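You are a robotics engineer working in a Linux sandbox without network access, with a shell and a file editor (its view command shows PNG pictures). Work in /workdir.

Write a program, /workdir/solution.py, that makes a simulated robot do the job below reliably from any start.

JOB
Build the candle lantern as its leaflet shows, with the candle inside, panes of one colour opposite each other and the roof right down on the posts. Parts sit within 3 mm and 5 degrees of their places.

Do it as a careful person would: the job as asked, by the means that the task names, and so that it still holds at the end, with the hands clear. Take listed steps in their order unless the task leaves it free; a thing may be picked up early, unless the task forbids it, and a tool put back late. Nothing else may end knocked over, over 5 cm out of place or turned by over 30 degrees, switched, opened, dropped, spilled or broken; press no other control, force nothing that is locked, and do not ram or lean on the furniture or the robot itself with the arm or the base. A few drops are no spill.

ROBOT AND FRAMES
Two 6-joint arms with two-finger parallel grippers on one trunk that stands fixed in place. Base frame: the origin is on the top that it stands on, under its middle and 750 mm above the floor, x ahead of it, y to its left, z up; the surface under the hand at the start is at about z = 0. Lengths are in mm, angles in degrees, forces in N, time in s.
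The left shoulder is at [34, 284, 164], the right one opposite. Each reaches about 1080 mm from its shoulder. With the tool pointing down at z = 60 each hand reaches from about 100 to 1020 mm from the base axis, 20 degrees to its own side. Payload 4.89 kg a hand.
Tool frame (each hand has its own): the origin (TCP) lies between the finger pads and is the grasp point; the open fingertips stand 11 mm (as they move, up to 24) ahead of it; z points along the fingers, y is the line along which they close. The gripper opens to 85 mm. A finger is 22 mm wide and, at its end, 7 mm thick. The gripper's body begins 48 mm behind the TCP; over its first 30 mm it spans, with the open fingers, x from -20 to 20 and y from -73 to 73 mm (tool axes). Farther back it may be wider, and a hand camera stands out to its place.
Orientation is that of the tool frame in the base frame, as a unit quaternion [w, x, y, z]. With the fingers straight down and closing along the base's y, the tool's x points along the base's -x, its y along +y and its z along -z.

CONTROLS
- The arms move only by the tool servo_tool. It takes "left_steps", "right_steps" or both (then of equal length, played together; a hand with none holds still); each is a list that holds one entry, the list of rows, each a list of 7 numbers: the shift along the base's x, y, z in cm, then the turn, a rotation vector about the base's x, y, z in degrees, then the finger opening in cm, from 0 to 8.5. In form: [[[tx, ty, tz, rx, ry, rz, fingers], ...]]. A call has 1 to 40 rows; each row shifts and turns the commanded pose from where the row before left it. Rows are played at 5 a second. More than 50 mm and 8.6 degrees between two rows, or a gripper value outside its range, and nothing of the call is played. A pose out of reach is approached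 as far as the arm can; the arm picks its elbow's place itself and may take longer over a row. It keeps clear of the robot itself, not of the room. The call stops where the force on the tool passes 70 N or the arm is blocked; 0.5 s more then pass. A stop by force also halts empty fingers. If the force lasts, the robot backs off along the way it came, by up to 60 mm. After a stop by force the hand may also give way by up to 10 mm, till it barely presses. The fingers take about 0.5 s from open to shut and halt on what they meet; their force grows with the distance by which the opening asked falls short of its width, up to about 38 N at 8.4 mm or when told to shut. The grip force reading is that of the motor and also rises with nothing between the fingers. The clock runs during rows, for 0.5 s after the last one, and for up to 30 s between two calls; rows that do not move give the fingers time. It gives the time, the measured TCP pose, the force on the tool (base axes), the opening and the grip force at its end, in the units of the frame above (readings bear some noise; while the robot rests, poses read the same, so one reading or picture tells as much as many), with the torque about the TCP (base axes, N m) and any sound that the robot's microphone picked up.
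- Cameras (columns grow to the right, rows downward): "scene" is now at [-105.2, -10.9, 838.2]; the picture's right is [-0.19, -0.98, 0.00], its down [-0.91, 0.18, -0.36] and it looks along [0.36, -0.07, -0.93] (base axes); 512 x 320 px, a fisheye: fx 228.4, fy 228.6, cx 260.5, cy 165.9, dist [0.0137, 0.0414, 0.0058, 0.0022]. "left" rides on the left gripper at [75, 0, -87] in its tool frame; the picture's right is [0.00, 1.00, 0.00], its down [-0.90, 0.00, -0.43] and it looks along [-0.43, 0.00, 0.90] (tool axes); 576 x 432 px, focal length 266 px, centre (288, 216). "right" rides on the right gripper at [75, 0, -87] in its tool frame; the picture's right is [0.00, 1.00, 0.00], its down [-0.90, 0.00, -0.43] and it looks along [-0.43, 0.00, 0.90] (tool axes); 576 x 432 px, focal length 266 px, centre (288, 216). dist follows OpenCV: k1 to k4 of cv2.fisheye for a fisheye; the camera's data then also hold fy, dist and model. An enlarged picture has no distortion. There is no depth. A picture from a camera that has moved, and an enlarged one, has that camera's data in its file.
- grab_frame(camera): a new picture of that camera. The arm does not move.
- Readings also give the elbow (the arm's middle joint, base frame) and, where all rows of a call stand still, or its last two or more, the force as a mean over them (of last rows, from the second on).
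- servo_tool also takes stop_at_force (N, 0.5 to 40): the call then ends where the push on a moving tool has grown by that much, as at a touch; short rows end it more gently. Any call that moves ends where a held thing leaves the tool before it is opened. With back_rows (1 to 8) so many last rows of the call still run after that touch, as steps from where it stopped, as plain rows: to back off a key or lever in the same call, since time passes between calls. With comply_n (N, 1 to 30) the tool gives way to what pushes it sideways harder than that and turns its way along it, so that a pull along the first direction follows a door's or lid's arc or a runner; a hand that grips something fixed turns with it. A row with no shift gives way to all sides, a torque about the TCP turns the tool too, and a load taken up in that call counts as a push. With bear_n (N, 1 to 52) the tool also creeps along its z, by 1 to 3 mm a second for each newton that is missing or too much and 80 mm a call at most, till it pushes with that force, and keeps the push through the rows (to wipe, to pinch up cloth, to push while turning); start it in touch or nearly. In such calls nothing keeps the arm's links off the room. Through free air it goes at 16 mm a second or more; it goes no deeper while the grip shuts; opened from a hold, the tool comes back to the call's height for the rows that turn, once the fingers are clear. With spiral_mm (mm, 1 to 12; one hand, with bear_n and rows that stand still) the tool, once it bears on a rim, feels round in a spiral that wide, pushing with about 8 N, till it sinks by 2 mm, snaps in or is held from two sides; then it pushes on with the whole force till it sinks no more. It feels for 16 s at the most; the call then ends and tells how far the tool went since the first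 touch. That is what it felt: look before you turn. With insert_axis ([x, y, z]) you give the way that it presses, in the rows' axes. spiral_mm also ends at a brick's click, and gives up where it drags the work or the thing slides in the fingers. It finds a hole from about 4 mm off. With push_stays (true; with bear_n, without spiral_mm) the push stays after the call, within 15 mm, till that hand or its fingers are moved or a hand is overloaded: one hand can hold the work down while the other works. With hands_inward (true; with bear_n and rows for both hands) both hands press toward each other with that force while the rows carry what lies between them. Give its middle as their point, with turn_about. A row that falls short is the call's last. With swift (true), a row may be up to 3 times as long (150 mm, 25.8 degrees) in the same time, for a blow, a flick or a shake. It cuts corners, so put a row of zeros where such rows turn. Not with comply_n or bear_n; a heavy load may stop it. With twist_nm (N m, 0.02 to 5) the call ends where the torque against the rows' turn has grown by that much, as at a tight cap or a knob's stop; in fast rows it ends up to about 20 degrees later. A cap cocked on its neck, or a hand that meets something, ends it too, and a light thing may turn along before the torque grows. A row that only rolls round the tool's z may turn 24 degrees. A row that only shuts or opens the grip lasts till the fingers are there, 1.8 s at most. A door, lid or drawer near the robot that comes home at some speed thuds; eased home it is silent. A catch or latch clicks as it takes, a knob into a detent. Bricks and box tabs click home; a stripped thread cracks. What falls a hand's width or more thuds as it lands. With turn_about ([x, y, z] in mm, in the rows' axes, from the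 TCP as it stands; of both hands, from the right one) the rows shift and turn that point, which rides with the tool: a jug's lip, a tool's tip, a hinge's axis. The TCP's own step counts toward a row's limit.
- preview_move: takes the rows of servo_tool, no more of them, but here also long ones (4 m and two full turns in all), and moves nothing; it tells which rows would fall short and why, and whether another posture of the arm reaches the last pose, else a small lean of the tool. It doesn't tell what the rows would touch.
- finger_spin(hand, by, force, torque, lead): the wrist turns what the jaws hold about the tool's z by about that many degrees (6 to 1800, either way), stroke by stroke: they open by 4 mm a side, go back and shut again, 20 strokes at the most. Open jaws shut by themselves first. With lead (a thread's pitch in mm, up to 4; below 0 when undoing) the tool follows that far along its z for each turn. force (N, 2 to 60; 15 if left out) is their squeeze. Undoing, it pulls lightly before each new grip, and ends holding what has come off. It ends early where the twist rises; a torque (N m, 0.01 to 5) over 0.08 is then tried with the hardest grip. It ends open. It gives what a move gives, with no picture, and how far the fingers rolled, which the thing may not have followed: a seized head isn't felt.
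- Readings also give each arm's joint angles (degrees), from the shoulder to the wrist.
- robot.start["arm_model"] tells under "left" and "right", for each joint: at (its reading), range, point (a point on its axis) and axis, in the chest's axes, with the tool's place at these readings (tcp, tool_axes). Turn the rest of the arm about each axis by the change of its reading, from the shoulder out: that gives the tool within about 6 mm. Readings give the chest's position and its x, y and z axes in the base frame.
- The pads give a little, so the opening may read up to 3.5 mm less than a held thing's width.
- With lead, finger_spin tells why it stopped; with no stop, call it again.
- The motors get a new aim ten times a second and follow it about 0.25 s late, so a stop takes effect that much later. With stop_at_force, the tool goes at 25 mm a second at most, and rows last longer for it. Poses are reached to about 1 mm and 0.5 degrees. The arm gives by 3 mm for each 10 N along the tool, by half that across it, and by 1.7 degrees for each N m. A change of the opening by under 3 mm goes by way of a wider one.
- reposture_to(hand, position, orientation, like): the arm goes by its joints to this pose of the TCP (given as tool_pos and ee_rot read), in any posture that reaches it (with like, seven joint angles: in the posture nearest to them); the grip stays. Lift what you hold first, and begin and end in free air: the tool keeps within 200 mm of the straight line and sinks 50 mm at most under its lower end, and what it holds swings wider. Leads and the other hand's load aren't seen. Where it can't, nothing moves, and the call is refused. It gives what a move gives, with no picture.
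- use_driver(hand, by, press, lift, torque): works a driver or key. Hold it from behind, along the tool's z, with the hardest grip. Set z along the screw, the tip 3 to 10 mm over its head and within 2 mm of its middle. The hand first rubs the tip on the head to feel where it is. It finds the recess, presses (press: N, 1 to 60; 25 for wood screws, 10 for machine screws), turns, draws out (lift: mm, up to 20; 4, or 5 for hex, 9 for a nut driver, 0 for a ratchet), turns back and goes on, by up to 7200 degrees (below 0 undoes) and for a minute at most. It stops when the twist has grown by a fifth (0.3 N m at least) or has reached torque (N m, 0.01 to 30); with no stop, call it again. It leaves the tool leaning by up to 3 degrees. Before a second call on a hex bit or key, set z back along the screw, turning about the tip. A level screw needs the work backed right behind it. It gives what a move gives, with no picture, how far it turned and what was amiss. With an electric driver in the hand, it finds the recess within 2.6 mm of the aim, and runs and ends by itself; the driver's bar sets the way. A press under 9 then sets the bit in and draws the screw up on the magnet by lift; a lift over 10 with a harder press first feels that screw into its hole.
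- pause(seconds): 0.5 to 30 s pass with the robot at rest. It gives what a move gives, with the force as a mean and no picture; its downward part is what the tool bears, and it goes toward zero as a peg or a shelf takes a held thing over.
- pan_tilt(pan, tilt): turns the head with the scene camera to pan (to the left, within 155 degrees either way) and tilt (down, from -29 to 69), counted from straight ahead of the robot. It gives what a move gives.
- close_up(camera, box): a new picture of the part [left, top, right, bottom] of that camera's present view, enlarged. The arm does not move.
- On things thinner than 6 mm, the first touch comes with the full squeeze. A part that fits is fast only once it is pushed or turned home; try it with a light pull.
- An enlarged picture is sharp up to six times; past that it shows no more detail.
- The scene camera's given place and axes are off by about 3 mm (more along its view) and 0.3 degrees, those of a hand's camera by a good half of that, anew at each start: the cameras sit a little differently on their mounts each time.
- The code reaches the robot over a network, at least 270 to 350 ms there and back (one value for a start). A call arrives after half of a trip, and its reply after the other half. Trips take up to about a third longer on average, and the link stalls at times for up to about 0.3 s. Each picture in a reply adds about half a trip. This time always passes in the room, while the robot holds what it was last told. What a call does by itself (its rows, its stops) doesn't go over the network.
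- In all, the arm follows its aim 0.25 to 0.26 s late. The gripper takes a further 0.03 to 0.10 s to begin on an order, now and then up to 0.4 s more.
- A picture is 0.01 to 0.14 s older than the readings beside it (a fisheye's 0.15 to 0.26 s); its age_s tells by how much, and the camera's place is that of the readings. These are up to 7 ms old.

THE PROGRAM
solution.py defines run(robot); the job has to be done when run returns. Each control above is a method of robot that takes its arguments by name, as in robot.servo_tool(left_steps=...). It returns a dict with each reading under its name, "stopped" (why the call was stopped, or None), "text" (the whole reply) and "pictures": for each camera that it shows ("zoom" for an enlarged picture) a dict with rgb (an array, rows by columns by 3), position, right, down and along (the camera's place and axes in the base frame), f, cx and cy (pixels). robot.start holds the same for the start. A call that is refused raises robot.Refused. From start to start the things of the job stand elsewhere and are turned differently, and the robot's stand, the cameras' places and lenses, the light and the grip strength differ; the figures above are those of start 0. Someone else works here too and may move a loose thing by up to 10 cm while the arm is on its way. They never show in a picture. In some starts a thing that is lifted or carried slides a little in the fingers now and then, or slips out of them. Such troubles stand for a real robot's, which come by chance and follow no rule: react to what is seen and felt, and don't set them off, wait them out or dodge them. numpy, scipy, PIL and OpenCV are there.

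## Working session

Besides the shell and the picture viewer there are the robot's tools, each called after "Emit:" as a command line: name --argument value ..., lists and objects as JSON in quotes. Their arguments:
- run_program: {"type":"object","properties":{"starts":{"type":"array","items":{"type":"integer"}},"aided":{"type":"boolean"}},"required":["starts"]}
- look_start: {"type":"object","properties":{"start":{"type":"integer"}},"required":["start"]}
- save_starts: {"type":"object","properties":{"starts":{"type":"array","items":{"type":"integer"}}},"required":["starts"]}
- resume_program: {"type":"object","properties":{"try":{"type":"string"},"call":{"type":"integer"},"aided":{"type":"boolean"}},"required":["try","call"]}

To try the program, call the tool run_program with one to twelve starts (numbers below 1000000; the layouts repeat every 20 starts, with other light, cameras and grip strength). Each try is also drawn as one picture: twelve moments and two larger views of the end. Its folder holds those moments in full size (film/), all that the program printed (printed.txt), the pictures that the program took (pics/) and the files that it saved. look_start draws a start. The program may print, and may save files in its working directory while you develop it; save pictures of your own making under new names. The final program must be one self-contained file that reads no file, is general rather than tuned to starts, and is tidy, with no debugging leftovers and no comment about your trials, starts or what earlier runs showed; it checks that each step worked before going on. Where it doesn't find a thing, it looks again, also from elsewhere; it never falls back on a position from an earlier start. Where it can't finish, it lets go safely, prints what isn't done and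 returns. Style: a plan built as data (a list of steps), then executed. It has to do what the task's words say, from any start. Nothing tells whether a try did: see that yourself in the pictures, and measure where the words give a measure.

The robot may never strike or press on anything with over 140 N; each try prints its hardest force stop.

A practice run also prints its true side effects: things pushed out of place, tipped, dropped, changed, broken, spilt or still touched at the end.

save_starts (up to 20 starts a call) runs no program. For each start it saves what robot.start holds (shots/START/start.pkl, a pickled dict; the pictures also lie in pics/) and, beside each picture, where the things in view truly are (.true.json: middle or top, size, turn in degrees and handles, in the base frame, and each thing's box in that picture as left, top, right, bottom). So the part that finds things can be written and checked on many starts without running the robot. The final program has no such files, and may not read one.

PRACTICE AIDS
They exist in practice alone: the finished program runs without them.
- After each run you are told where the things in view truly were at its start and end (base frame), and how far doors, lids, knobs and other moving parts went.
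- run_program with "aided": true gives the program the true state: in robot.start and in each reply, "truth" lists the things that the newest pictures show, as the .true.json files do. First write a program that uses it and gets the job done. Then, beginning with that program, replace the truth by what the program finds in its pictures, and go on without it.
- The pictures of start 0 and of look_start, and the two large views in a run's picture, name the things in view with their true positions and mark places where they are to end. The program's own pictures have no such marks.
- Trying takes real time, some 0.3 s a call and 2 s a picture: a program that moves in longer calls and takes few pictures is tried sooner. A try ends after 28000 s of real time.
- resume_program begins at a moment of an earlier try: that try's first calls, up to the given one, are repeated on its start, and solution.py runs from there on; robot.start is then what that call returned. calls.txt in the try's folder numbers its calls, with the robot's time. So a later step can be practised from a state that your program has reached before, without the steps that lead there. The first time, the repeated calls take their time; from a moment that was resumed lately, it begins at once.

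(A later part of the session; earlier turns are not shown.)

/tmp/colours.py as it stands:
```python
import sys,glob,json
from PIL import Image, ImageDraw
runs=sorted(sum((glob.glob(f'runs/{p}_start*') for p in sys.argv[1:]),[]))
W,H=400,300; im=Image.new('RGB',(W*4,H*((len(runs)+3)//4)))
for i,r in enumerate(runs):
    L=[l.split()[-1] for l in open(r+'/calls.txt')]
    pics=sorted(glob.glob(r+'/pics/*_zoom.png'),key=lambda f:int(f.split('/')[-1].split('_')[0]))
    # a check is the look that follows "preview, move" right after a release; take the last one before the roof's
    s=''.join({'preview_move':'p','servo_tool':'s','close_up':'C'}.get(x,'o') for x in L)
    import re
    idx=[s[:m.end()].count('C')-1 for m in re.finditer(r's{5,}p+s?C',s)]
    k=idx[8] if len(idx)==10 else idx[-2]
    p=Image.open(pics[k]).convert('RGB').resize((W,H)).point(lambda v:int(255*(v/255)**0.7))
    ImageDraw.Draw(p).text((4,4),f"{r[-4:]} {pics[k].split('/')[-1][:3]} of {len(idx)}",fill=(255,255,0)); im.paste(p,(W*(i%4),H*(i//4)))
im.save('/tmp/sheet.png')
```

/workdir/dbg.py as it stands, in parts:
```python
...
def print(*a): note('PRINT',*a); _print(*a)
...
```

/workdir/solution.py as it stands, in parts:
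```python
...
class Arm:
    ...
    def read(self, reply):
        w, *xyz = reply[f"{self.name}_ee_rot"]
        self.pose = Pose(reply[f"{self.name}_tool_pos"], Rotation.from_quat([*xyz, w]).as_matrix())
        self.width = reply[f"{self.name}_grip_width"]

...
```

Emit:
run_program --starts '[1036,1037,1038,1039,1040,1041,1042,1043,1044,1045,1046,1047]' --aided false

```text
start 1036: the program ran to its end; ended at 718 s after 453 calls; force stops 0; side effects: none; picture: runs/050_start1036/film.png
truly, at the start (base frame, mm): lantern base middle [401.0, -282.0, 14.0], turned 144.0 degrees; lantern post middle [451.0, -111.0, 69.0], turned -93.0 degrees; lantern post middle [454.0, -51.0, 69.0], turned -93.0 degrees; lantern post middle [394.0, -48.0, 69.0], turned -93.0 degrees; lantern post middle [391.0, -108.0, 69.0], turned -93.0 degrees; lantern pane middle [269.0, -553.0, 56.0], turned -66.0 degrees; lantern pane middle [313.0, -534.0, 56.0], turned -66.0 degrees; lantern pane middle [401.0, -495.0, 56.0], turned -66.0 degrees; lantern pane middle [357.0, -515.0, 56.0], turned -66.0 degrees; lantern candle middle [223.0, -273.0, 28.0], turned 58.0 degrees; lantern roof middle [93.0, -236.0, 32.0], turned 100.0 degrees; wick rod middle [419.0, 116.0, 71.0], turned 90.0 degrees; wick rod middle [363.0, 118.0, 71.0], turned 90.0 degrees; post block middle [423.0, -80.0, 14.0], turned -93.0 degrees; wick rod middle [361.0, 172.0, 71.0], turned 90.0 degrees; wick rod middle [417.0, 172.0, 71.0], turned 90.0 degrees
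truly, at the end (base frame, mm): lantern base middle [401.0, -282.0, 14.0], turned 144.0 degrees; lantern post middle [392.0, -226.0, 69.0], turned -126.0 degrees; lantern post middle [345.0, -291.0, 69.0], turned -126.0 degrees; lantern post middle [410.0, -338.0, 69.0], turned -125.0 degrees; lantern pane middle [368.0, -259.0, 76.0], turned 54.0 degrees; lantern roof middle [400.0, -282.0, 152.0], turned -36.0 degrees; wick rod middle [417.0, 172.0, 71.0], turned 90.0 degrees; wick rod middle [361.0, 172.0, 71.0], turned 90.0 degrees; wick rod middle [419.0, 116.0, 71.0], turned 90.0 degrees; wick rod middle [363.0, 118.0, 71.0], turned 90.0 degrees; lantern leaflet middle [619.0, -227.0, 133.0], turned -88.0 degrees; taper rack leaflet middle [639.0, 370.0, 133.0], turned -90.0 degrees; rack base middle [390.0, 370.0, 59.0], turned -90.0 degrees; rod block middle [390.0, 145.0, 20.0], turned -90.0 degrees; post block middle [423.0, -80.0, 14.0], turned -93.0 degrees; pouring trough middle [270.0, 370.0, 10.0], turned -90.0 degrees
The lantern is built.

start 1037: the program ran to its end; ended at 688 s after 442 calls; force stops 0; side effects: none; picture: runs/050_start1037/film.png
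truly, at the start (base frame, mm): lantern base middle [426.0, -249.0, 14.0], turned -86.0 degrees; lantern post middle [444.0, -57.0, 69.0], turned -69.0 degrees; lantern post middle [423.0, -1.0, 69.0], turned -69.0 degrees; lantern post middle [366.0, -22.0, 69.0], turned -69.0 degrees; lantern post middle [387.0, -78.0, 69.0], turned -69.0 degrees; lantern pane middle [237.0, -422.0, 56.0], turned -108.0 degrees; lantern pane middle [283.0, -437.0, 56.0], turned -108.0 degrees; lantern pane middle [374.0, -466.0, 56.0], turned -108.0 degrees; lantern pane middle [329.0, -452.0, 56.0], turned -108.0 degrees; lantern candle middle [264.0, -285.0, 28.0], turned -141.0 degrees; lantern roof middle [109.0, -153.0, 32.0], turned -57.0 degrees; post block middle [405.0, -39.0, 14.0], turned -69.0 degrees; wick rod middle [419.0, 216.0, 71.0], turned 90.0 degrees; wick rod middle [363.0, 218.0, 71.0], turned 90.0 degrees; lantern leaflet middle [631.0, -220.0, 133.0], turned -92.0 degrees; wick rod middle [417.0, 272.0, 71.0], turned 90.0 degrees
truly, at the end (base frame, mm): lantern base middle [426.0, -249.0, 14.0], turned -86.0 degrees; lantern post middle [383.0, -212.0, 69.0], turned -86.0 degrees; lantern post middle [389.0, -292.0, 69.0], turned -86.0 degrees; lantern post middle [463.0, -206.0, 69.0], turned -86.0 degrees; lantern post middle [469.0, -286.0, 69.0], turned -86.0 degrees; lantern pane middle [386.0, -252.0, 76.0], turned 94.0 degrees; lantern candle middle [427.0, -249.0, 51.0], turned -143.0 degrees; lantern roof middle [426.0, -249.0, 152.0], turned -85.0 degrees; wick rod middle [417.0, 272.0, 71.0], turned 90.0 degrees; wick rod middle [419.0, 216.0, 71.0], turned 90.0 degrees; wick rod middle [361.0, 272.0, 71.0], turned 90.0 degrees; wick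 rod middle [363.0, 218.0, 71.0], turned 90.0 degrees; lantern leaflet middle [631.0, -220.0, 133.0], turned -92.0 degrees; rod block middle [390.0, 245.0, 20.0], turned -90.0 degrees; taper rack leaflet middle [639.0, 470.0, 133.0], turned -90.0 degrees; rack base middle [390.0, 470.0, 59.0], turned -90.0 degrees
The lantern is built.

start 1038: the program ran to its end; ended at 751 s after 471 calls; force stops 0; side effects: none; picture: runs/050_start1038/film.png
truly, at the start (base frame, mm): lantern base middle [370.0, 15.0, 14.0], turned -39.0 degrees; lantern post middle [462.0, 156.0, 69.0], turned -98.0 degrees; lantern post middle [470.0, 216.0, 69.0], turned -98.0 degrees; lantern post middle [411.0, 224.0, 69.0], turned -98.0 degrees; lantern post middle [402.0, 165.0, 69.0], turned -98.0 degrees; lantern pane middle [260.0, -264.0, 56.0], turned -74.0 degrees; lantern pane middle [306.0, -250.0, 56.0], turned -74.0 degrees; lantern pane middle [398.0, -223.0, 56.0], turned -74.0 degrees; lantern pane middle [352.0, -237.0, 56.0], turned -74.0 degrees; lantern candle middle [349.0, -121.0, 28.0], turned -49.0 degrees; lantern roof middle [144.0, 96.0, 32.0], turned 20.0 degrees; lantern leaflet middle [635.0, 55.0, 133.0], turned -91.0 degrees; post block middle [436.0, 190.0, 14.0], turned -98.0 degrees; pane block middle [329.0, -243.0, 13.0], turned -74.0 degrees; rod block middle [390.0, 445.0, 20.0], turned -90.0 degrees
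truly, at the end (base frame, mm): lantern base middle [370.0, 15.0, 14.0], turned -39.0 degrees; lantern post middle [376.0, -41.0, 69.0], turned -129.0 degrees; lantern post middle [426.0, 21.0, 69.0], turned -129.0 degrees; lantern post middle [364.0, 71.0, 69.0], turned -129.0 degrees; lantern post middle [313.0, 9.0, 69.0], turned -130.0 degrees; lantern pane middle [395.0, 47.0, 76.0], turned -39.0 degrees; lantern pane middle [401.0, -11.0, 76.0], turned 51.0 degrees; lantern pane middle [344.0, -16.0, 76.0], turned -39.0 degrees; lantern pane middle [338.0, 40.0, 76.0], turned 51.0 degrees; lantern candle middle [370.0, 16.0, 51.0], turned -40.0 degrees; lantern roof middle [369.0, 15.0, 152.0], turned -40.0 degrees; wick rod middle [419.0, 416.0, 71.0], turned 90.0 degrees; wick rod middle [363.0, 418.0, 71.0], turned 90.0 degrees; wick rod middle [361.0, 472.0, 71.0], turned 90.0 degrees; post block middle [436.0, 190.0, 14.0], turned -98.0 degrees; pane block middle [329.0, -244.0, 13.0], turned -74.0 degrees
roof down on the posts: the right arm stopped short: stopped in row 6 (right hand): the held thing left the tool; the commanded pose is now the measured one
The lantern is built.

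start 1039: the program ran to its end; ended at 726 s after 448 calls; force stops 0; side effects: none; picture: runs/050_start1039/film.png
truly, at the start (base frame, mm): lantern base middle [406.0, -39.0, 14.0], turned -124.0 degrees; lantern post middle [421.0, 199.0, 69.0], turned -114.0 degrees; lantern post middle [446.0, 254.0, 69.0], turned -114.0 degrees; lantern post middle [391.0, 279.0, 69.0], turned -114.0 degrees; lantern post middle [366.0, 224.0, 69.0], turned -114.0 degrees; lantern pane middle [246.0, -250.0, 56.0], turned -69.0 degrees; lantern pane middle [291.0, -233.0, 56.0], turned -69.0 degrees; lantern pane middle [381.0, -199.0, 56.0], turned -69.0 degrees; lantern pane middle [336.0, -216.0, 56.0], turned -69.0 degrees; lantern candle middle [275.0, -37.0, 28.0], turned 75.0 degrees; lantern roof middle [184.0, 164.0, 32.0], turned 76.0 degrees; lantern leaflet middle [629.0, 107.0, 133.0], turned -89.0 degrees; wick rod middle [419.0, 416.0, 71.0], turned 90.0 degrees; wick rod middle [417.0, 472.0, 71.0], turned 90.0 degrees; wick rod middle [363.0, 418.0, 71.0], turned 90.0 degrees; post block middle [406.0, 239.0, 14.0], turned -114.0 degrees
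truly, at the end (base frame, mm): lantern base middle [406.0, -39.0, 14.0], turned -124.0 degrees; lantern post middle [417.0, -95.0, 69.0], turned -124.0 degrees; lantern post middle [462.0, -28.0, 69.0], turned -123.0 degrees; lantern post middle [395.0, 17.0, 69.0], turned -124.0 degrees; lantern post middle [351.0, -50.0, 69.0], turned -124.0 degrees; lantern pane middle [384.0, -72.0, 76.0], turned -33.0 degrees; lantern pane middle [373.0, -18.0, 76.0], turned 57.0 degrees; lantern pane middle [428.0, -6.0, 76.0], turned -34.0 degrees; lantern pane middle [440.0, -61.0, 76.0], turned 56.0 degrees; lantern candle middle [406.0, -39.0, 51.0], turned 66.0 degrees; lantern roof middle [406.0, -39.0, 152.0], turned 56.0 degrees; wick rod middle [419.0, 416.0, 71.0], turned 90.0 degrees; wick rod middle [363.0, 418.0, 71.0], turned 90.0 degrees; wick rod middle [361.0, 472.0, 71.0], turned 90.0 degrees; post block middle [406.0, 239.0, 14.0], turned -114.0 degrees; lantern leaflet middle [629.0, 107.0, 133.0], turned -89.0 degrees
The lantern is built.

start 1040: the program ran to its end; ended at 725 s after 472 calls; force stops 0; side effects: none; picture: runs/050_start1040/film.png
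truly, at the start (base frame, mm): lantern base middle [313.0, -35.0, 14.0], turned 158.0 degrees; lantern post middle [357.0, 99.0, 69.0], turned -91.0 degrees; lantern post middle [358.0, 159.0, 69.0], turned -91.0 degrees; lantern post middle [298.0, 159.0, 69.0], turned -91.0 degrees; lantern post middle [297.0, 99.0, 69.0], turned -91.0 degrees; lantern pane middle [225.0, -298.0, 56.0], turned -82.0 degrees; lantern pane middle [320.0, -286.0, 56.0], turned -82.0 degrees; lantern pane middle [272.0, -292.0, 56.0], turned -82.0 degrees; lantern candle middle [188.0, -136.0, 28.0], turned -6.0 degrees; lantern roof middle [154.0, 138.0, 32.0], turned 171.0 degrees; lantern leaflet middle [595.0, -35.0, 133.0], turned -89.0 degrees; post block middle [328.0, 129.0, 14.0], turned -91.0 degrees; wick rod middle [369.0, 366.0, 71.0], turned 90.0 degrees; wick rod middle [313.0, 368.0, 71.0], turned 90.0 degrees; wick rod middle [367.0, 422.0, 71.0], turned 90.0 degrees; wick rod middle [311.0, 422.0, 71.0], turned 90.0 degrees
truly, at the end (base frame, mm): lantern base middle [313.0, -35.0, 14.0], turned 158.0 degrees; lantern post middle [336.0, -87.0, 69.0], turned -112.0 degrees; lantern post middle [261.0, -57.0, 69.0], turned -113.0 degrees; lantern post middle [291.0, 17.0, 69.0], turned -111.0 degrees; lantern post middle [365.0, -13.0, 69.0], turned -112.0 degrees; lantern pane middle [277.0, -20.0, 76.0], turned -112.0 degrees; lantern pane middle [298.0, -72.0, 76.0], turned -22.0 degrees; lantern pane middle [350.0, -50.0, 76.0], turned 68.0 degrees; lantern candle middle [313.0, -36.0, 51.0], turned -39.0 degrees; lantern roof middle [314.0, -35.0, 152.0], turned 68.0 degrees; wick rod middle [369.0, 366.0, 71.0], turned 90.0 degrees; wick rod middle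 [367.0, 422.0, 71.0], turned 90.0 degrees; wick rod middle [313.0, 368.0, 71.0], turned 90.0 degrees; wick rod middle [311.0, 422.0, 71.0], turned 90.0 degrees; rod block middle [340.0, 395.0, 20.0], turned -90.0 degrees; lantern leaflet middle [595.0, -35.0, 133.0], turned -89.0 degrees
candle into the round recess: the candle has moved
The lantern is built.

start 1041: the program ran to its end; ended at 757 s after 510 calls; force stops 0; side effects: none; picture: runs/050_start1041/film.png
truly, at the start (base frame, mm): lantern base middle [224.0, -156.0, 14.0], turned 69.0 degrees; lantern post middle [409.0, 89.0, 69.0], turned -99.0 degrees; lantern post middle [418.0, 148.0, 69.0], turned -99.0 degrees; lantern post middle [359.0, 157.0, 69.0], turned -99.0 degrees; lantern post middle [349.0, 98.0, 69.0], turned -99.0 degrees; lantern pane middle [325.0, -327.0, 56.0], turned -67.0 degrees; lantern pane middle [280.0, -345.0, 56.0], turned -67.0 degrees; lantern candle middle [22.0, -205.0, 28.0], turned -174.0 degrees; lantern roof middle [244.0, 40.0, 32.0], turned -174.0 degrees; lantern leaflet middle [509.0, -206.0, 133.0], turned -81.0 degrees; post block middle [384.0, 123.0, 14.0], turned -99.0 degrees; pane block middle [258.0, -354.0, 13.0], turned -67.0 degrees
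truly, at the end (base frame, mm): lantern base middle [224.0, -156.0, 14.0], turned 69.0 degrees; lantern post middle [172.0, -179.0, 69.0], turned 159.0 degrees; lantern post middle [247.0, -208.0, 69.0], turned -111.0 degrees; lantern post middle [201.0, -104.0, 69.0], turned -111.0 degrees; lantern post middle [276.0, -133.0, 69.0], turned -111.0 degrees; lantern pane middle [187.0, -142.0, 76.0], turned 69.0 degrees; lantern candle middle [224.0, -156.0, 51.0], turned 159.0 degrees; lantern roof middle [224.0, -156.0, 152.0], turned 159.0 degrees; wick rod middle [319.0, 316.0, 71.0], turned 90.0 degrees; lantern leaflet middle [509.0, -206.0, 133.0], turned -81.0 degrees; wick rod middle [317.0, 372.0, 71.0], turned 90.0 degrees; wick rod middle [263.0, 318.0, 71.0], turned 90.0 degrees; wick rod middle [261.0, 372.0, 71.0], turned 90.0 degrees; rod block middle [290.0, 345.0, 20.0], turned -90.0 degrees; post block middle [384.0, 123.0, 14.0], turned -99.0 degrees; pane block middle [291.0, -345.0, 13.0], turned -67.0 degrees
amber pane 1 between the posts: no arm had room for it
The lantern is built.

start 1042: the program ran to its end; ended at 780 s after 483 calls; force stops 0; side effects: none; picture: runs/050_start1042/film.png
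truly, at the start (base frame, mm): lantern base middle [387.0, -57.0, 14.0], turned 111.0 degrees; lantern post middle [402.0, 104.0, 69.0], turned -80.0 degrees; lantern post middle [392.0, 163.0, 69.0], turned -80.0 degrees; lantern post middle [333.0, 153.0, 69.0], turned -80.0 degrees; lantern post middle [343.0, 94.0, 69.0], turned -80.0 degrees; lantern pane middle [310.0, -305.0, 56.0], turned -116.0 degrees; lantern pane middle [353.0, -326.0, 56.0], turned -116.0 degrees; lantern pane middle [440.0, -367.0, 56.0], turned -116.0 degrees; lantern pane middle [397.0, -347.0, 56.0], turned -116.0 degrees; lantern candle middle [200.0, -170.0, 28.0], turned 65.0 degrees; lantern roof middle [174.0, 33.0, 32.0], turned 38.0 degrees; lantern leaflet middle [610.0, -52.0, 133.0], turned -88.0 degrees; wick rod middle [419.0, 316.0, 71.0], turned 90.0 degrees; pane block middle [375.0, -336.0, 13.0], turned -116.0 degrees; post block middle [367.0, 128.0, 14.0], turned -80.0 degrees; wick rod middle [417.0, 372.0, 71.0], turned 90.0 degrees
truly, at the end (base frame, mm): lantern base middle [387.0, -57.0, 14.0], turned 111.0 degrees; lantern post middle [439.0, -80.0, 69.0], turned -69.0 degrees; lantern post middle [335.0, -34.0, 69.0], turned -69.0 degrees; lantern post middle [364.0, -109.0, 69.0], turned -69.0 degrees; lantern post middle [410.0, -6.0, 69.0], turned -69.0 degrees; lantern pane middle [401.0, -95.0, 76.0], turned -159.0 degrees; lantern pane middle [350.0, -72.0, 76.0], turned 111.0 degrees; lantern candle middle [387.0, -57.0, 51.0], turned 74.0 degrees; lantern roof middle [388.0, -56.0, 152.0], turned 21.0 degrees; wick rod middle [419.0, 316.0, 71.0], turned 90.0 degrees; wick rod middle [417.0, 372.0, 71.0], turned 90.0 degrees; wick rod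 middle [363.0, 318.0, 71.0], turned 90.0 degrees; wick rod middle [361.0, 372.0, 71.0], turned 90.0 degrees; rod block middle [390.0, 345.0, 20.0], turned -90.0 degrees; pane block middle [375.0, -336.0, 13.0], turned -116.0 degrees; lantern leaflet middle [610.0, -52.0, 133.0], turned -88.0 degrees
The lantern is built.

start 1043: the program ran to its end; ended at 726 s after 461 calls; force stops 0; side effects: none; picture: runs/050_start1043/film.png
truly, at the start (base frame, mm): lantern base middle [170.0, 19.0, 14.0], turned 77.0 degrees; lantern post middle [348.0, 179.0, 69.0], turned -85.0 degrees; lantern post middle [343.0, 239.0, 69.0], turned -85.0 degrees; lantern post middle [283.0, 234.0, 69.0], turned -85.0 degrees; lantern post middle [288.0, 174.0, 69.0], turned -85.0 degrees; lantern pane middle [171.0, -254.0, 56.0], turned -69.0 degrees; lantern pane middle [216.0, -236.0, 56.0], turned -69.0 degrees; lantern pane middle [305.0, -202.0, 56.0], turned -69.0 degrees; lantern pane middle [261.0, -219.0, 56.0], turned -69.0 degrees; lantern candle middle [51.0, -165.0, 28.0], turned 172.0 degrees; lantern roof middle [174.0, 211.0, 32.0], turned 80.0 degrees; lantern leaflet middle [463.0, -86.0, 133.0], turned -91.0 degrees; wick rod middle [269.0, 416.0, 71.0], turned 90.0 degrees; wick rod middle [267.0, 472.0, 71.0], turned 90.0 degrees; pane block middle [238.0, -228.0, 13.0], turned -69.0 degrees; taper rack leaflet middle [489.0, 670.0, 133.0], turned -90.0 degrees
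truly, at the end (base frame, mm): lantern base middle [170.0, 19.0, 14.0], turned 77.0 degrees; lantern post middle [140.0, 67.0, 69.0], turned -103.0 degrees; lantern post middle [218.0, 49.0, 69.0], turned -103.0 degrees; lantern post middle [121.0, -10.0, 69.0], turned -104.0 degrees; lantern post middle [199.0, -29.0, 69.0], turned -103.0 degrees; lantern pane middle [160.0, -19.0, 76.0], turned -13.0 degrees; lantern pane middle [208.0, 10.0, 76.0], turned -103.0 degrees; lantern pane middle [179.0, 58.0, 76.0], turned -14.0 degrees; lantern pane middle [131.0, 29.0, 76.0], turned -104.0 degrees; lantern candle middle [170.0, 20.0, 51.0], turned 164.0 degrees; lantern roof middle [170.0, 20.0, 152.0], turned -14.0 degrees; lantern leaflet middle [463.0, -86.0, 133.0], turned -91.0 degrees; wick rod middle [269.0, 416.0, 71.0], turned 90.0 degrees; wick rod middle [267.0, 472.0, 71.0], turned 90.0 degrees; wick rod middle [213.0, 418.0, 71.0], turned 90.0 degrees; post block middle [315.0, 206.0, 14.0], turned -85.0 degrees
roof down on the posts: the roof has moved
The lantern is built.

start 1044: the program ran to its end; ended at 724 s after 474 calls; force stops 0; side effects: none; picture: runs/050_start1044/film.png
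truly, at the start (base frame, mm): lantern base middle [367.0, -112.0, 14.0], turned -26.0 degrees; lantern post middle [444.0, 103.0, 69.0], turned -66.0 degrees; lantern post middle [420.0, 158.0, 69.0], turned -66.0 degrees; lantern post middle [365.0, 133.0, 69.0], turned -66.0 degrees; lantern post middle [390.0, 78.0, 69.0], turned -66.0 degrees; lantern pane middle [331.0, -300.0, 56.0], turned -96.0 degrees; lantern pane middle [379.0, -305.0, 56.0], turned -96.0 degrees; lantern pane middle [475.0, -315.0, 56.0], turned -96.0 degrees; lantern pane middle [427.0, -310.0, 56.0], turned -96.0 degrees; lantern candle middle [240.0, -192.0, 28.0], turned -146.0 degrees; lantern roof middle [231.0, 112.0, 32.0], turned -84.0 degrees; lantern leaflet middle [643.0, -101.0, 133.0], turned -88.0 degrees; post block middle [405.0, 118.0, 14.0], turned -66.0 degrees; wick rod middle [419.0, 316.0, 71.0], turned 90.0 degrees; pane block middle [403.0, -307.0, 13.0], turned -96.0 degrees; wick rod middle [417.0, 372.0, 71.0], turned 90.0 degrees
truly, at the end (base frame, mm): lantern base middle [367.0, -112.0, 14.0], turned -26.0 degrees; lantern post middle [384.0, -165.0, 69.0], turned -116.0 degrees; lantern post middle [313.0, -130.0, 69.0], turned -116.0 degrees; lantern post middle [348.0, -58.0, 69.0], turned -117.0 degrees; lantern post middle [420.0, -93.0, 69.0], turned -117.0 degrees; lantern pane middle [349.0, -148.0, 76.0], turned 154.0 degrees; lantern pane middle [330.0, -94.0, 76.0], turned -116.0 degrees; lantern candle middle [366.0, -112.0, 51.0], turned -166.0 degrees; lantern roof middle [367.0, -112.0, 152.0], turned -116.0 degrees; wick rod middle [419.0, 316.0, 71.0], turned 90.0 degrees; wick rod middle [417.0, 372.0, 71.0], turned 90.0 degrees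; wick rod middle [363.0, 318.0, 71.0], turned 90.0 degrees; wick rod middle [361.0, 372.0, 71.0], turned 90.0 degrees; rod block middle [390.0, 345.0, 20.0], turned -90.0 degrees; pane block middle [402.0, -307.0, 13.0], turned -96.0 degrees; lantern leaflet middle [643.0, -101.0, 133.0], turned -88.0 degrees
amber pane 1 between the posts: the right arm stopped short: stopped in row 5 (right hand): the held thing left the tool; the commanded pose is now the measured one
The lantern is built.

start 1045: the program ran to its end; ended at 725 s after 474 calls; force stops 0; side effects: none; picture: runs/050_start1045/film.png
truly, at the start (base frame, mm): lantern base middle [402.0, -76.0, 14.0], turned -9.0 degrees; lantern post middle [401.0, 164.0, 69.0], turned -127.0 degrees; lantern post middle [437.0, 212.0, 69.0], turned -127.0 degrees; lantern post middle [388.0, 248.0, 69.0], turned -127.0 degrees; lantern post middle [353.0, 200.0, 69.0], turned -127.0 degrees; lantern pane middle [273.0, -253.0, 56.0], turned -78.0 degrees; lantern pane middle [320.0, -243.0, 56.0], turned -78.0 degrees; lantern pane middle [414.0, -223.0, 56.0], turned -78.0 degrees; lantern pane middle [367.0, -233.0, 56.0], turned -78.0 degrees; lantern candle middle [166.0, -104.0, 28.0], turned -80.0 degrees; lantern roof middle [102.0, 112.0, 32.0], turned -1.0 degrees; lantern leaflet middle [587.0, -10.0, 133.0], turned -91.0 degrees; pane block middle [343.0, -238.0, 13.0], turned -78.0 degrees; post block middle [395.0, 206.0, 14.0], turned -127.0 degrees; wick rod middle [369.0, 416.0, 71.0], turned 90.0 degrees; wick rod middle [313.0, 418.0, 71.0], turned 90.0 degrees
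truly, at the end (base frame, mm): lantern base middle [402.0, -76.0, 14.0], turned -9.0 degrees; lantern post middle [355.0, -109.0, 69.0], turned -99.0 degrees; lantern post middle [435.0, -122.0, 69.0], turned -99.0 degrees; lantern post middle [448.0, -43.0, 69.0], turned -100.0 degrees; lantern post middle [369.0, -30.0, 69.0], turned -99.0 degrees; lantern pane middle [395.0, -115.0, 76.0], turned -9.0 degrees; lantern pane middle [362.0, -70.0, 76.0], turned 81.0 degrees; lantern pane middle [408.0, -36.0, 76.0], turned -9.0 degrees; lantern pane middle [441.0, -83.0, 76.0], turned 81.0 degrees; lantern candle middle [402.0, -76.0, 51.0], turned -89.0 degrees; lantern roof middle [402.0, -75.0, 152.0], turned -100.0 degrees; wick rod middle [369.0, 416.0, 71.0], turned 90.0 degrees; wick rod middle [313.0, 418.0, 71.0], turned 90.0 degrees; wick rod middle [367.0, 472.0, 71.0], turned 90.0 degrees; wick rod middle [311.0, 472.0, 71.0], turned 90.0 degrees; post block middle [394.0, 206.0, 14.0], turned -127.0 degrees
candle into the round recess: the candle slid in the fingers
The lantern is built.

start 1046: the program ran to its end; ended at 648 s after 428 calls; force stops 0; side effects: none; picture: runs/050_start1046/film.png
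truly, at the start (base frame, mm): lantern base middle [311.0, 25.0, 14.0], turned -13.0 degrees; lantern post middle [410.0, 225.0, 69.0], turned -59.0 degrees; lantern post middle [379.0, 277.0, 69.0], turned -59.0 degrees; lantern post middle [328.0, 245.0, 69.0], turned -59.0 degrees; lantern post middle [359.0, 194.0, 69.0], turned -59.0 degrees; lantern pane middle [334.0, -231.0, 56.0], turned -96.0 degrees; lantern pane middle [382.0, -236.0, 56.0], turned -96.0 degrees; lantern pane middle [477.0, -246.0, 56.0], turned -96.0 degrees; lantern pane middle [429.0, -241.0, 56.0], turned -96.0 degrees; lantern candle middle [251.0, -95.0, 28.0], turned 119.0 degrees; lantern roof middle [148.0, 70.0, 32.0], turned 106.0 degrees; wick rod middle [419.0, 416.0, 71.0], turned 90.0 degrees; lantern leaflet middle [625.0, -25.0, 133.0], turned -89.0 degrees; wick rod middle [417.0, 472.0, 71.0], turned 90.0 degrees; wick rod middle [363.0, 418.0, 71.0], turned 90.0 degrees; pane block middle [405.0, -238.0, 13.0], turned -96.0 degrees
truly, at the end (base frame, mm): lantern base middle [311.0, 25.0, 14.0], turned -13.0 degrees; lantern post middle [341.0, -23.0, 69.0], turned -103.0 degrees; lantern post middle [281.0, 73.0, 69.0], turned -103.0 degrees; lantern post middle [359.0, 55.0, 69.0], turned -103.0 degrees; lantern post middle [263.0, -5.0, 69.0], turned -102.0 degrees; lantern pane middle [302.0, -14.0, 76.0], turned 167.0 degrees; lantern pane middle [272.0, 35.0, 76.0], turned -103.0 degrees; lantern pane middle [320.0, 64.0, 76.0], turned 167.0 degrees; lantern pane middle [350.0, 16.0, 76.0], turned -103.0 degrees; lantern candle middle [312.0, 25.0, 51.0], turned 117.0 degrees; lantern roof middle [311.0, 25.0, 152.0], turned 78.0 degrees; wick rod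 middle [419.0, 416.0, 71.0], turned 90.0 degrees; wick rod middle [363.0, 418.0, 71.0], turned 90.0 degrees; wick rod middle [361.0, 472.0, 71.0], turned 90.0 degrees; pane block middle [405.0, -238.0, 13.0], turned -96.0 degrees; post block middle [369.0, 235.0, 14.0], turned -59.0 degrees
The lantern is built.

start 1047: the program ran to its end; ended at 694 s after 444 calls; force stops 0; side effects: none; picture: runs/050_start1047/film.png
truly, at the start (base frame, mm): lantern base middle [284.0, -32.0, 14.0], turned 49.0 degrees; lantern post middle [413.0, 101.0, 69.0], turned -112.0 degrees; lantern post middle [436.0, 156.0, 69.0], turned -112.0 degrees; lantern post middle [380.0, 179.0, 69.0], turned -112.0 degrees; lantern post middle [358.0, 124.0, 69.0], turned -112.0 degrees; lantern pane middle [289.0, -209.0, 56.0], turned -125.0 degrees; lantern pane middle [328.0, -237.0, 56.0], turned -125.0 degrees; lantern pane middle [407.0, -292.0, 56.0], turned -125.0 degrees; lantern pane middle [367.0, -264.0, 56.0], turned -125.0 degrees; lantern candle middle [160.0, -69.0, 28.0], turned -28.0 degrees; lantern roof middle [143.0, 151.0, 32.0], turned -58.0 degrees; post block middle [397.0, 140.0, 14.0], turned -112.0 degrees; lantern leaflet middle [585.0, -56.0, 133.0], turned -92.0 degrees; wick rod middle [369.0, 416.0, 71.0], turned 90.0 degrees; pane block middle [348.0, -251.0, 13.0], turned -125.0 degrees; wick rod middle [367.0, 472.0, 71.0], turned 90.0 degrees
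truly, at the end (base frame, mm): lantern base middle [284.0, -32.0, 14.0], turned 49.0 degrees; lantern post middle [288.0, -88.0, 69.0], turned -131.0 degrees; lantern post middle [341.0, -27.0, 69.0], turned -131.0 degrees; lantern post middle [280.0, 25.0, 69.0], turned -131.0 degrees; lantern post middle [228.0, -36.0, 69.0], turned -132.0 degrees; lantern pane middle [310.0, -1.0, 76.0], turned 139.0 degrees; lantern pane middle [314.0, -58.0, 76.0], turned -131.0 degrees; lantern pane middle [255.0, -5.0, 76.0], turned -131.0 degrees; lantern candle middle [285.0, -31.0, 51.0], turned -56.0 degrees; lantern roof middle [283.0, -32.0, 152.0], turned -131.0 degrees; wick rod middle [369.0, 416.0, 71.0], turned 90.0 degrees; wick rod middle [312.0, 418.0, 71.0], turned 90.0 degrees; wick rod middle [367.0, 472.0, 71.0], turned 90.0 degrees; wick rod middle [311.0, 472.0, 71.0], turned 90.0 degrees; pane block middle [347.0, -250.0, 13.0], turned -125.0 degrees; lantern leaflet middle [585.0, -56.0, 133.0], turned -92.0 degrees
The lantern is built.
```

```bash
cd /workdir && md5sum solution.py && python3 /tmp/colours.py 050 && python3 - <<'E'
import glob
from PIL import Image, ImageDraw
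runs=sorted(glob.glob('runs/050_start*')); W,H=400,300; im=Image.new('RGB',(W*4,H*3))
for i,r in enumerate(runs):
    f=sorted(glob.glob(r+'/pics/*_zoom.png'),key=lambda f:int(f.split('/')[-1].split('_')[0]))[-1]
    p=Image.open(f).convert('RGB').resize((W,H)).point(lambda v:int(255*(v/255)**0.7)); ImageDraw.Draw(p).text((4,4),r[-4:],fill=(255,255,0)); im.paste(p,(W*(i%4),H*(i//4)))
im.save('/tmp/roofs.png')
E
```

```text
e657c3ce2d5ba6929a535d0c09344726  solution.py
```

View /tmp/sheet.png

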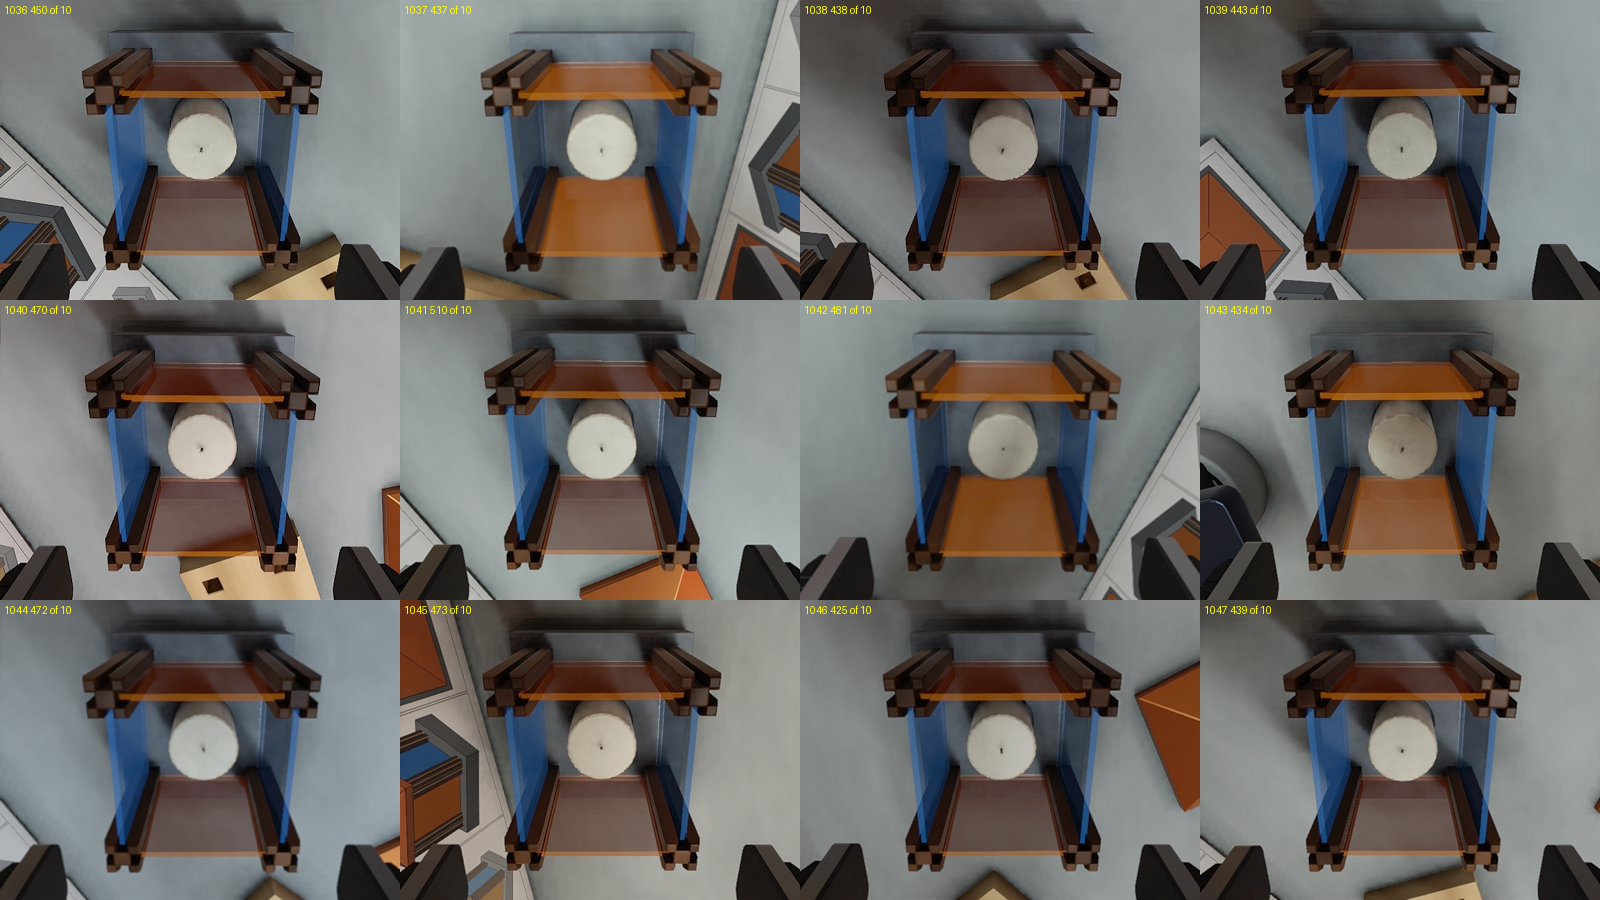

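View /tmp/roofs.png

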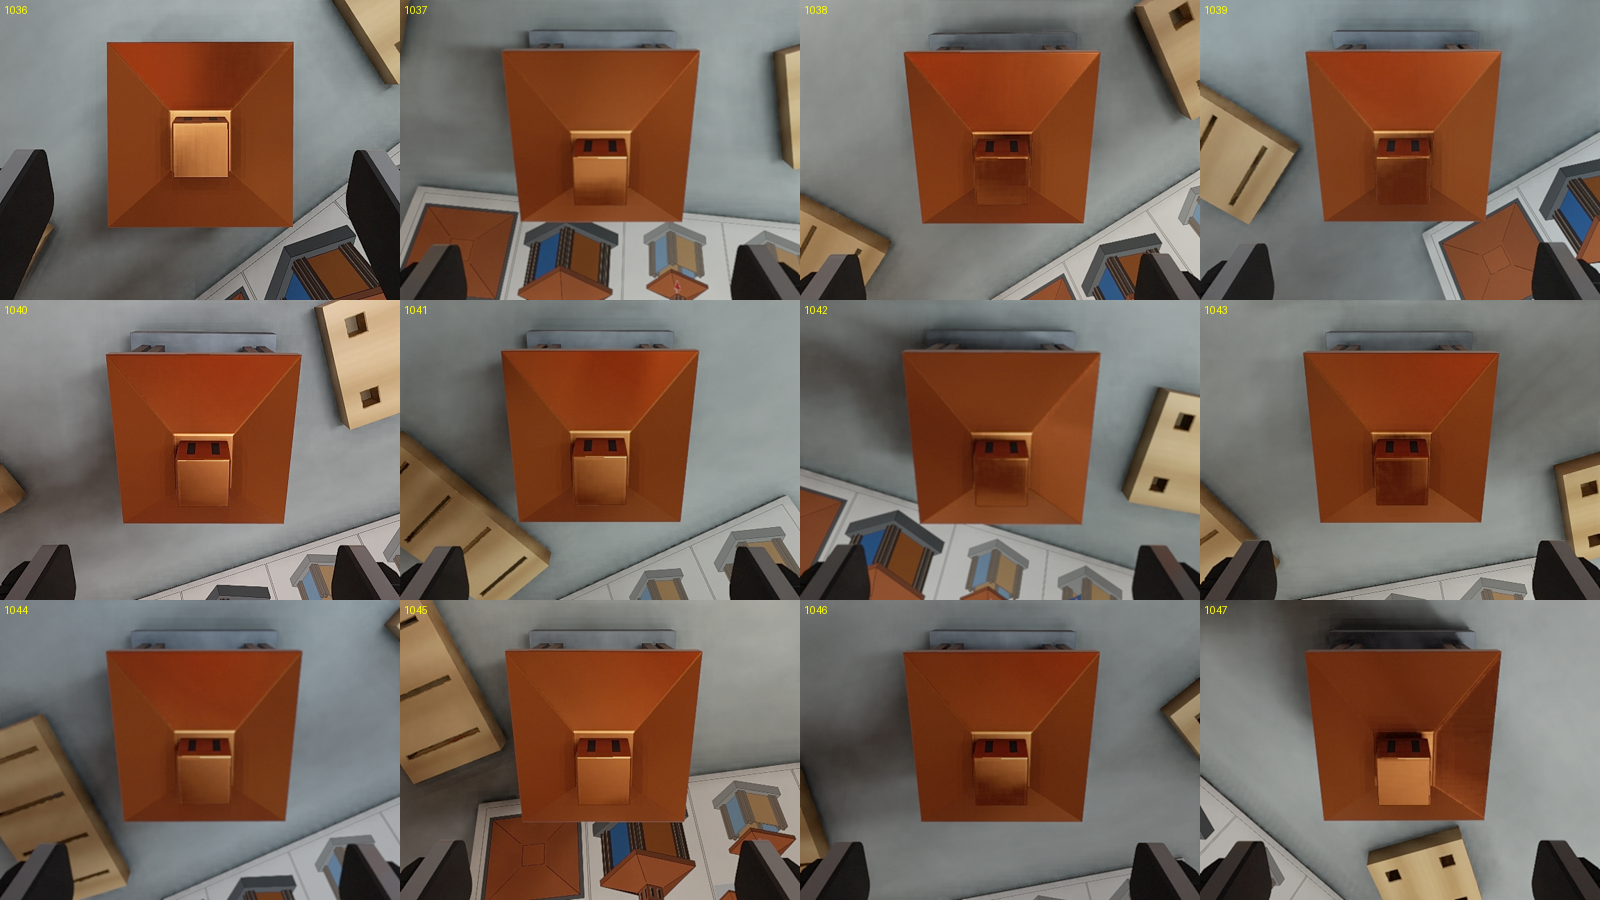

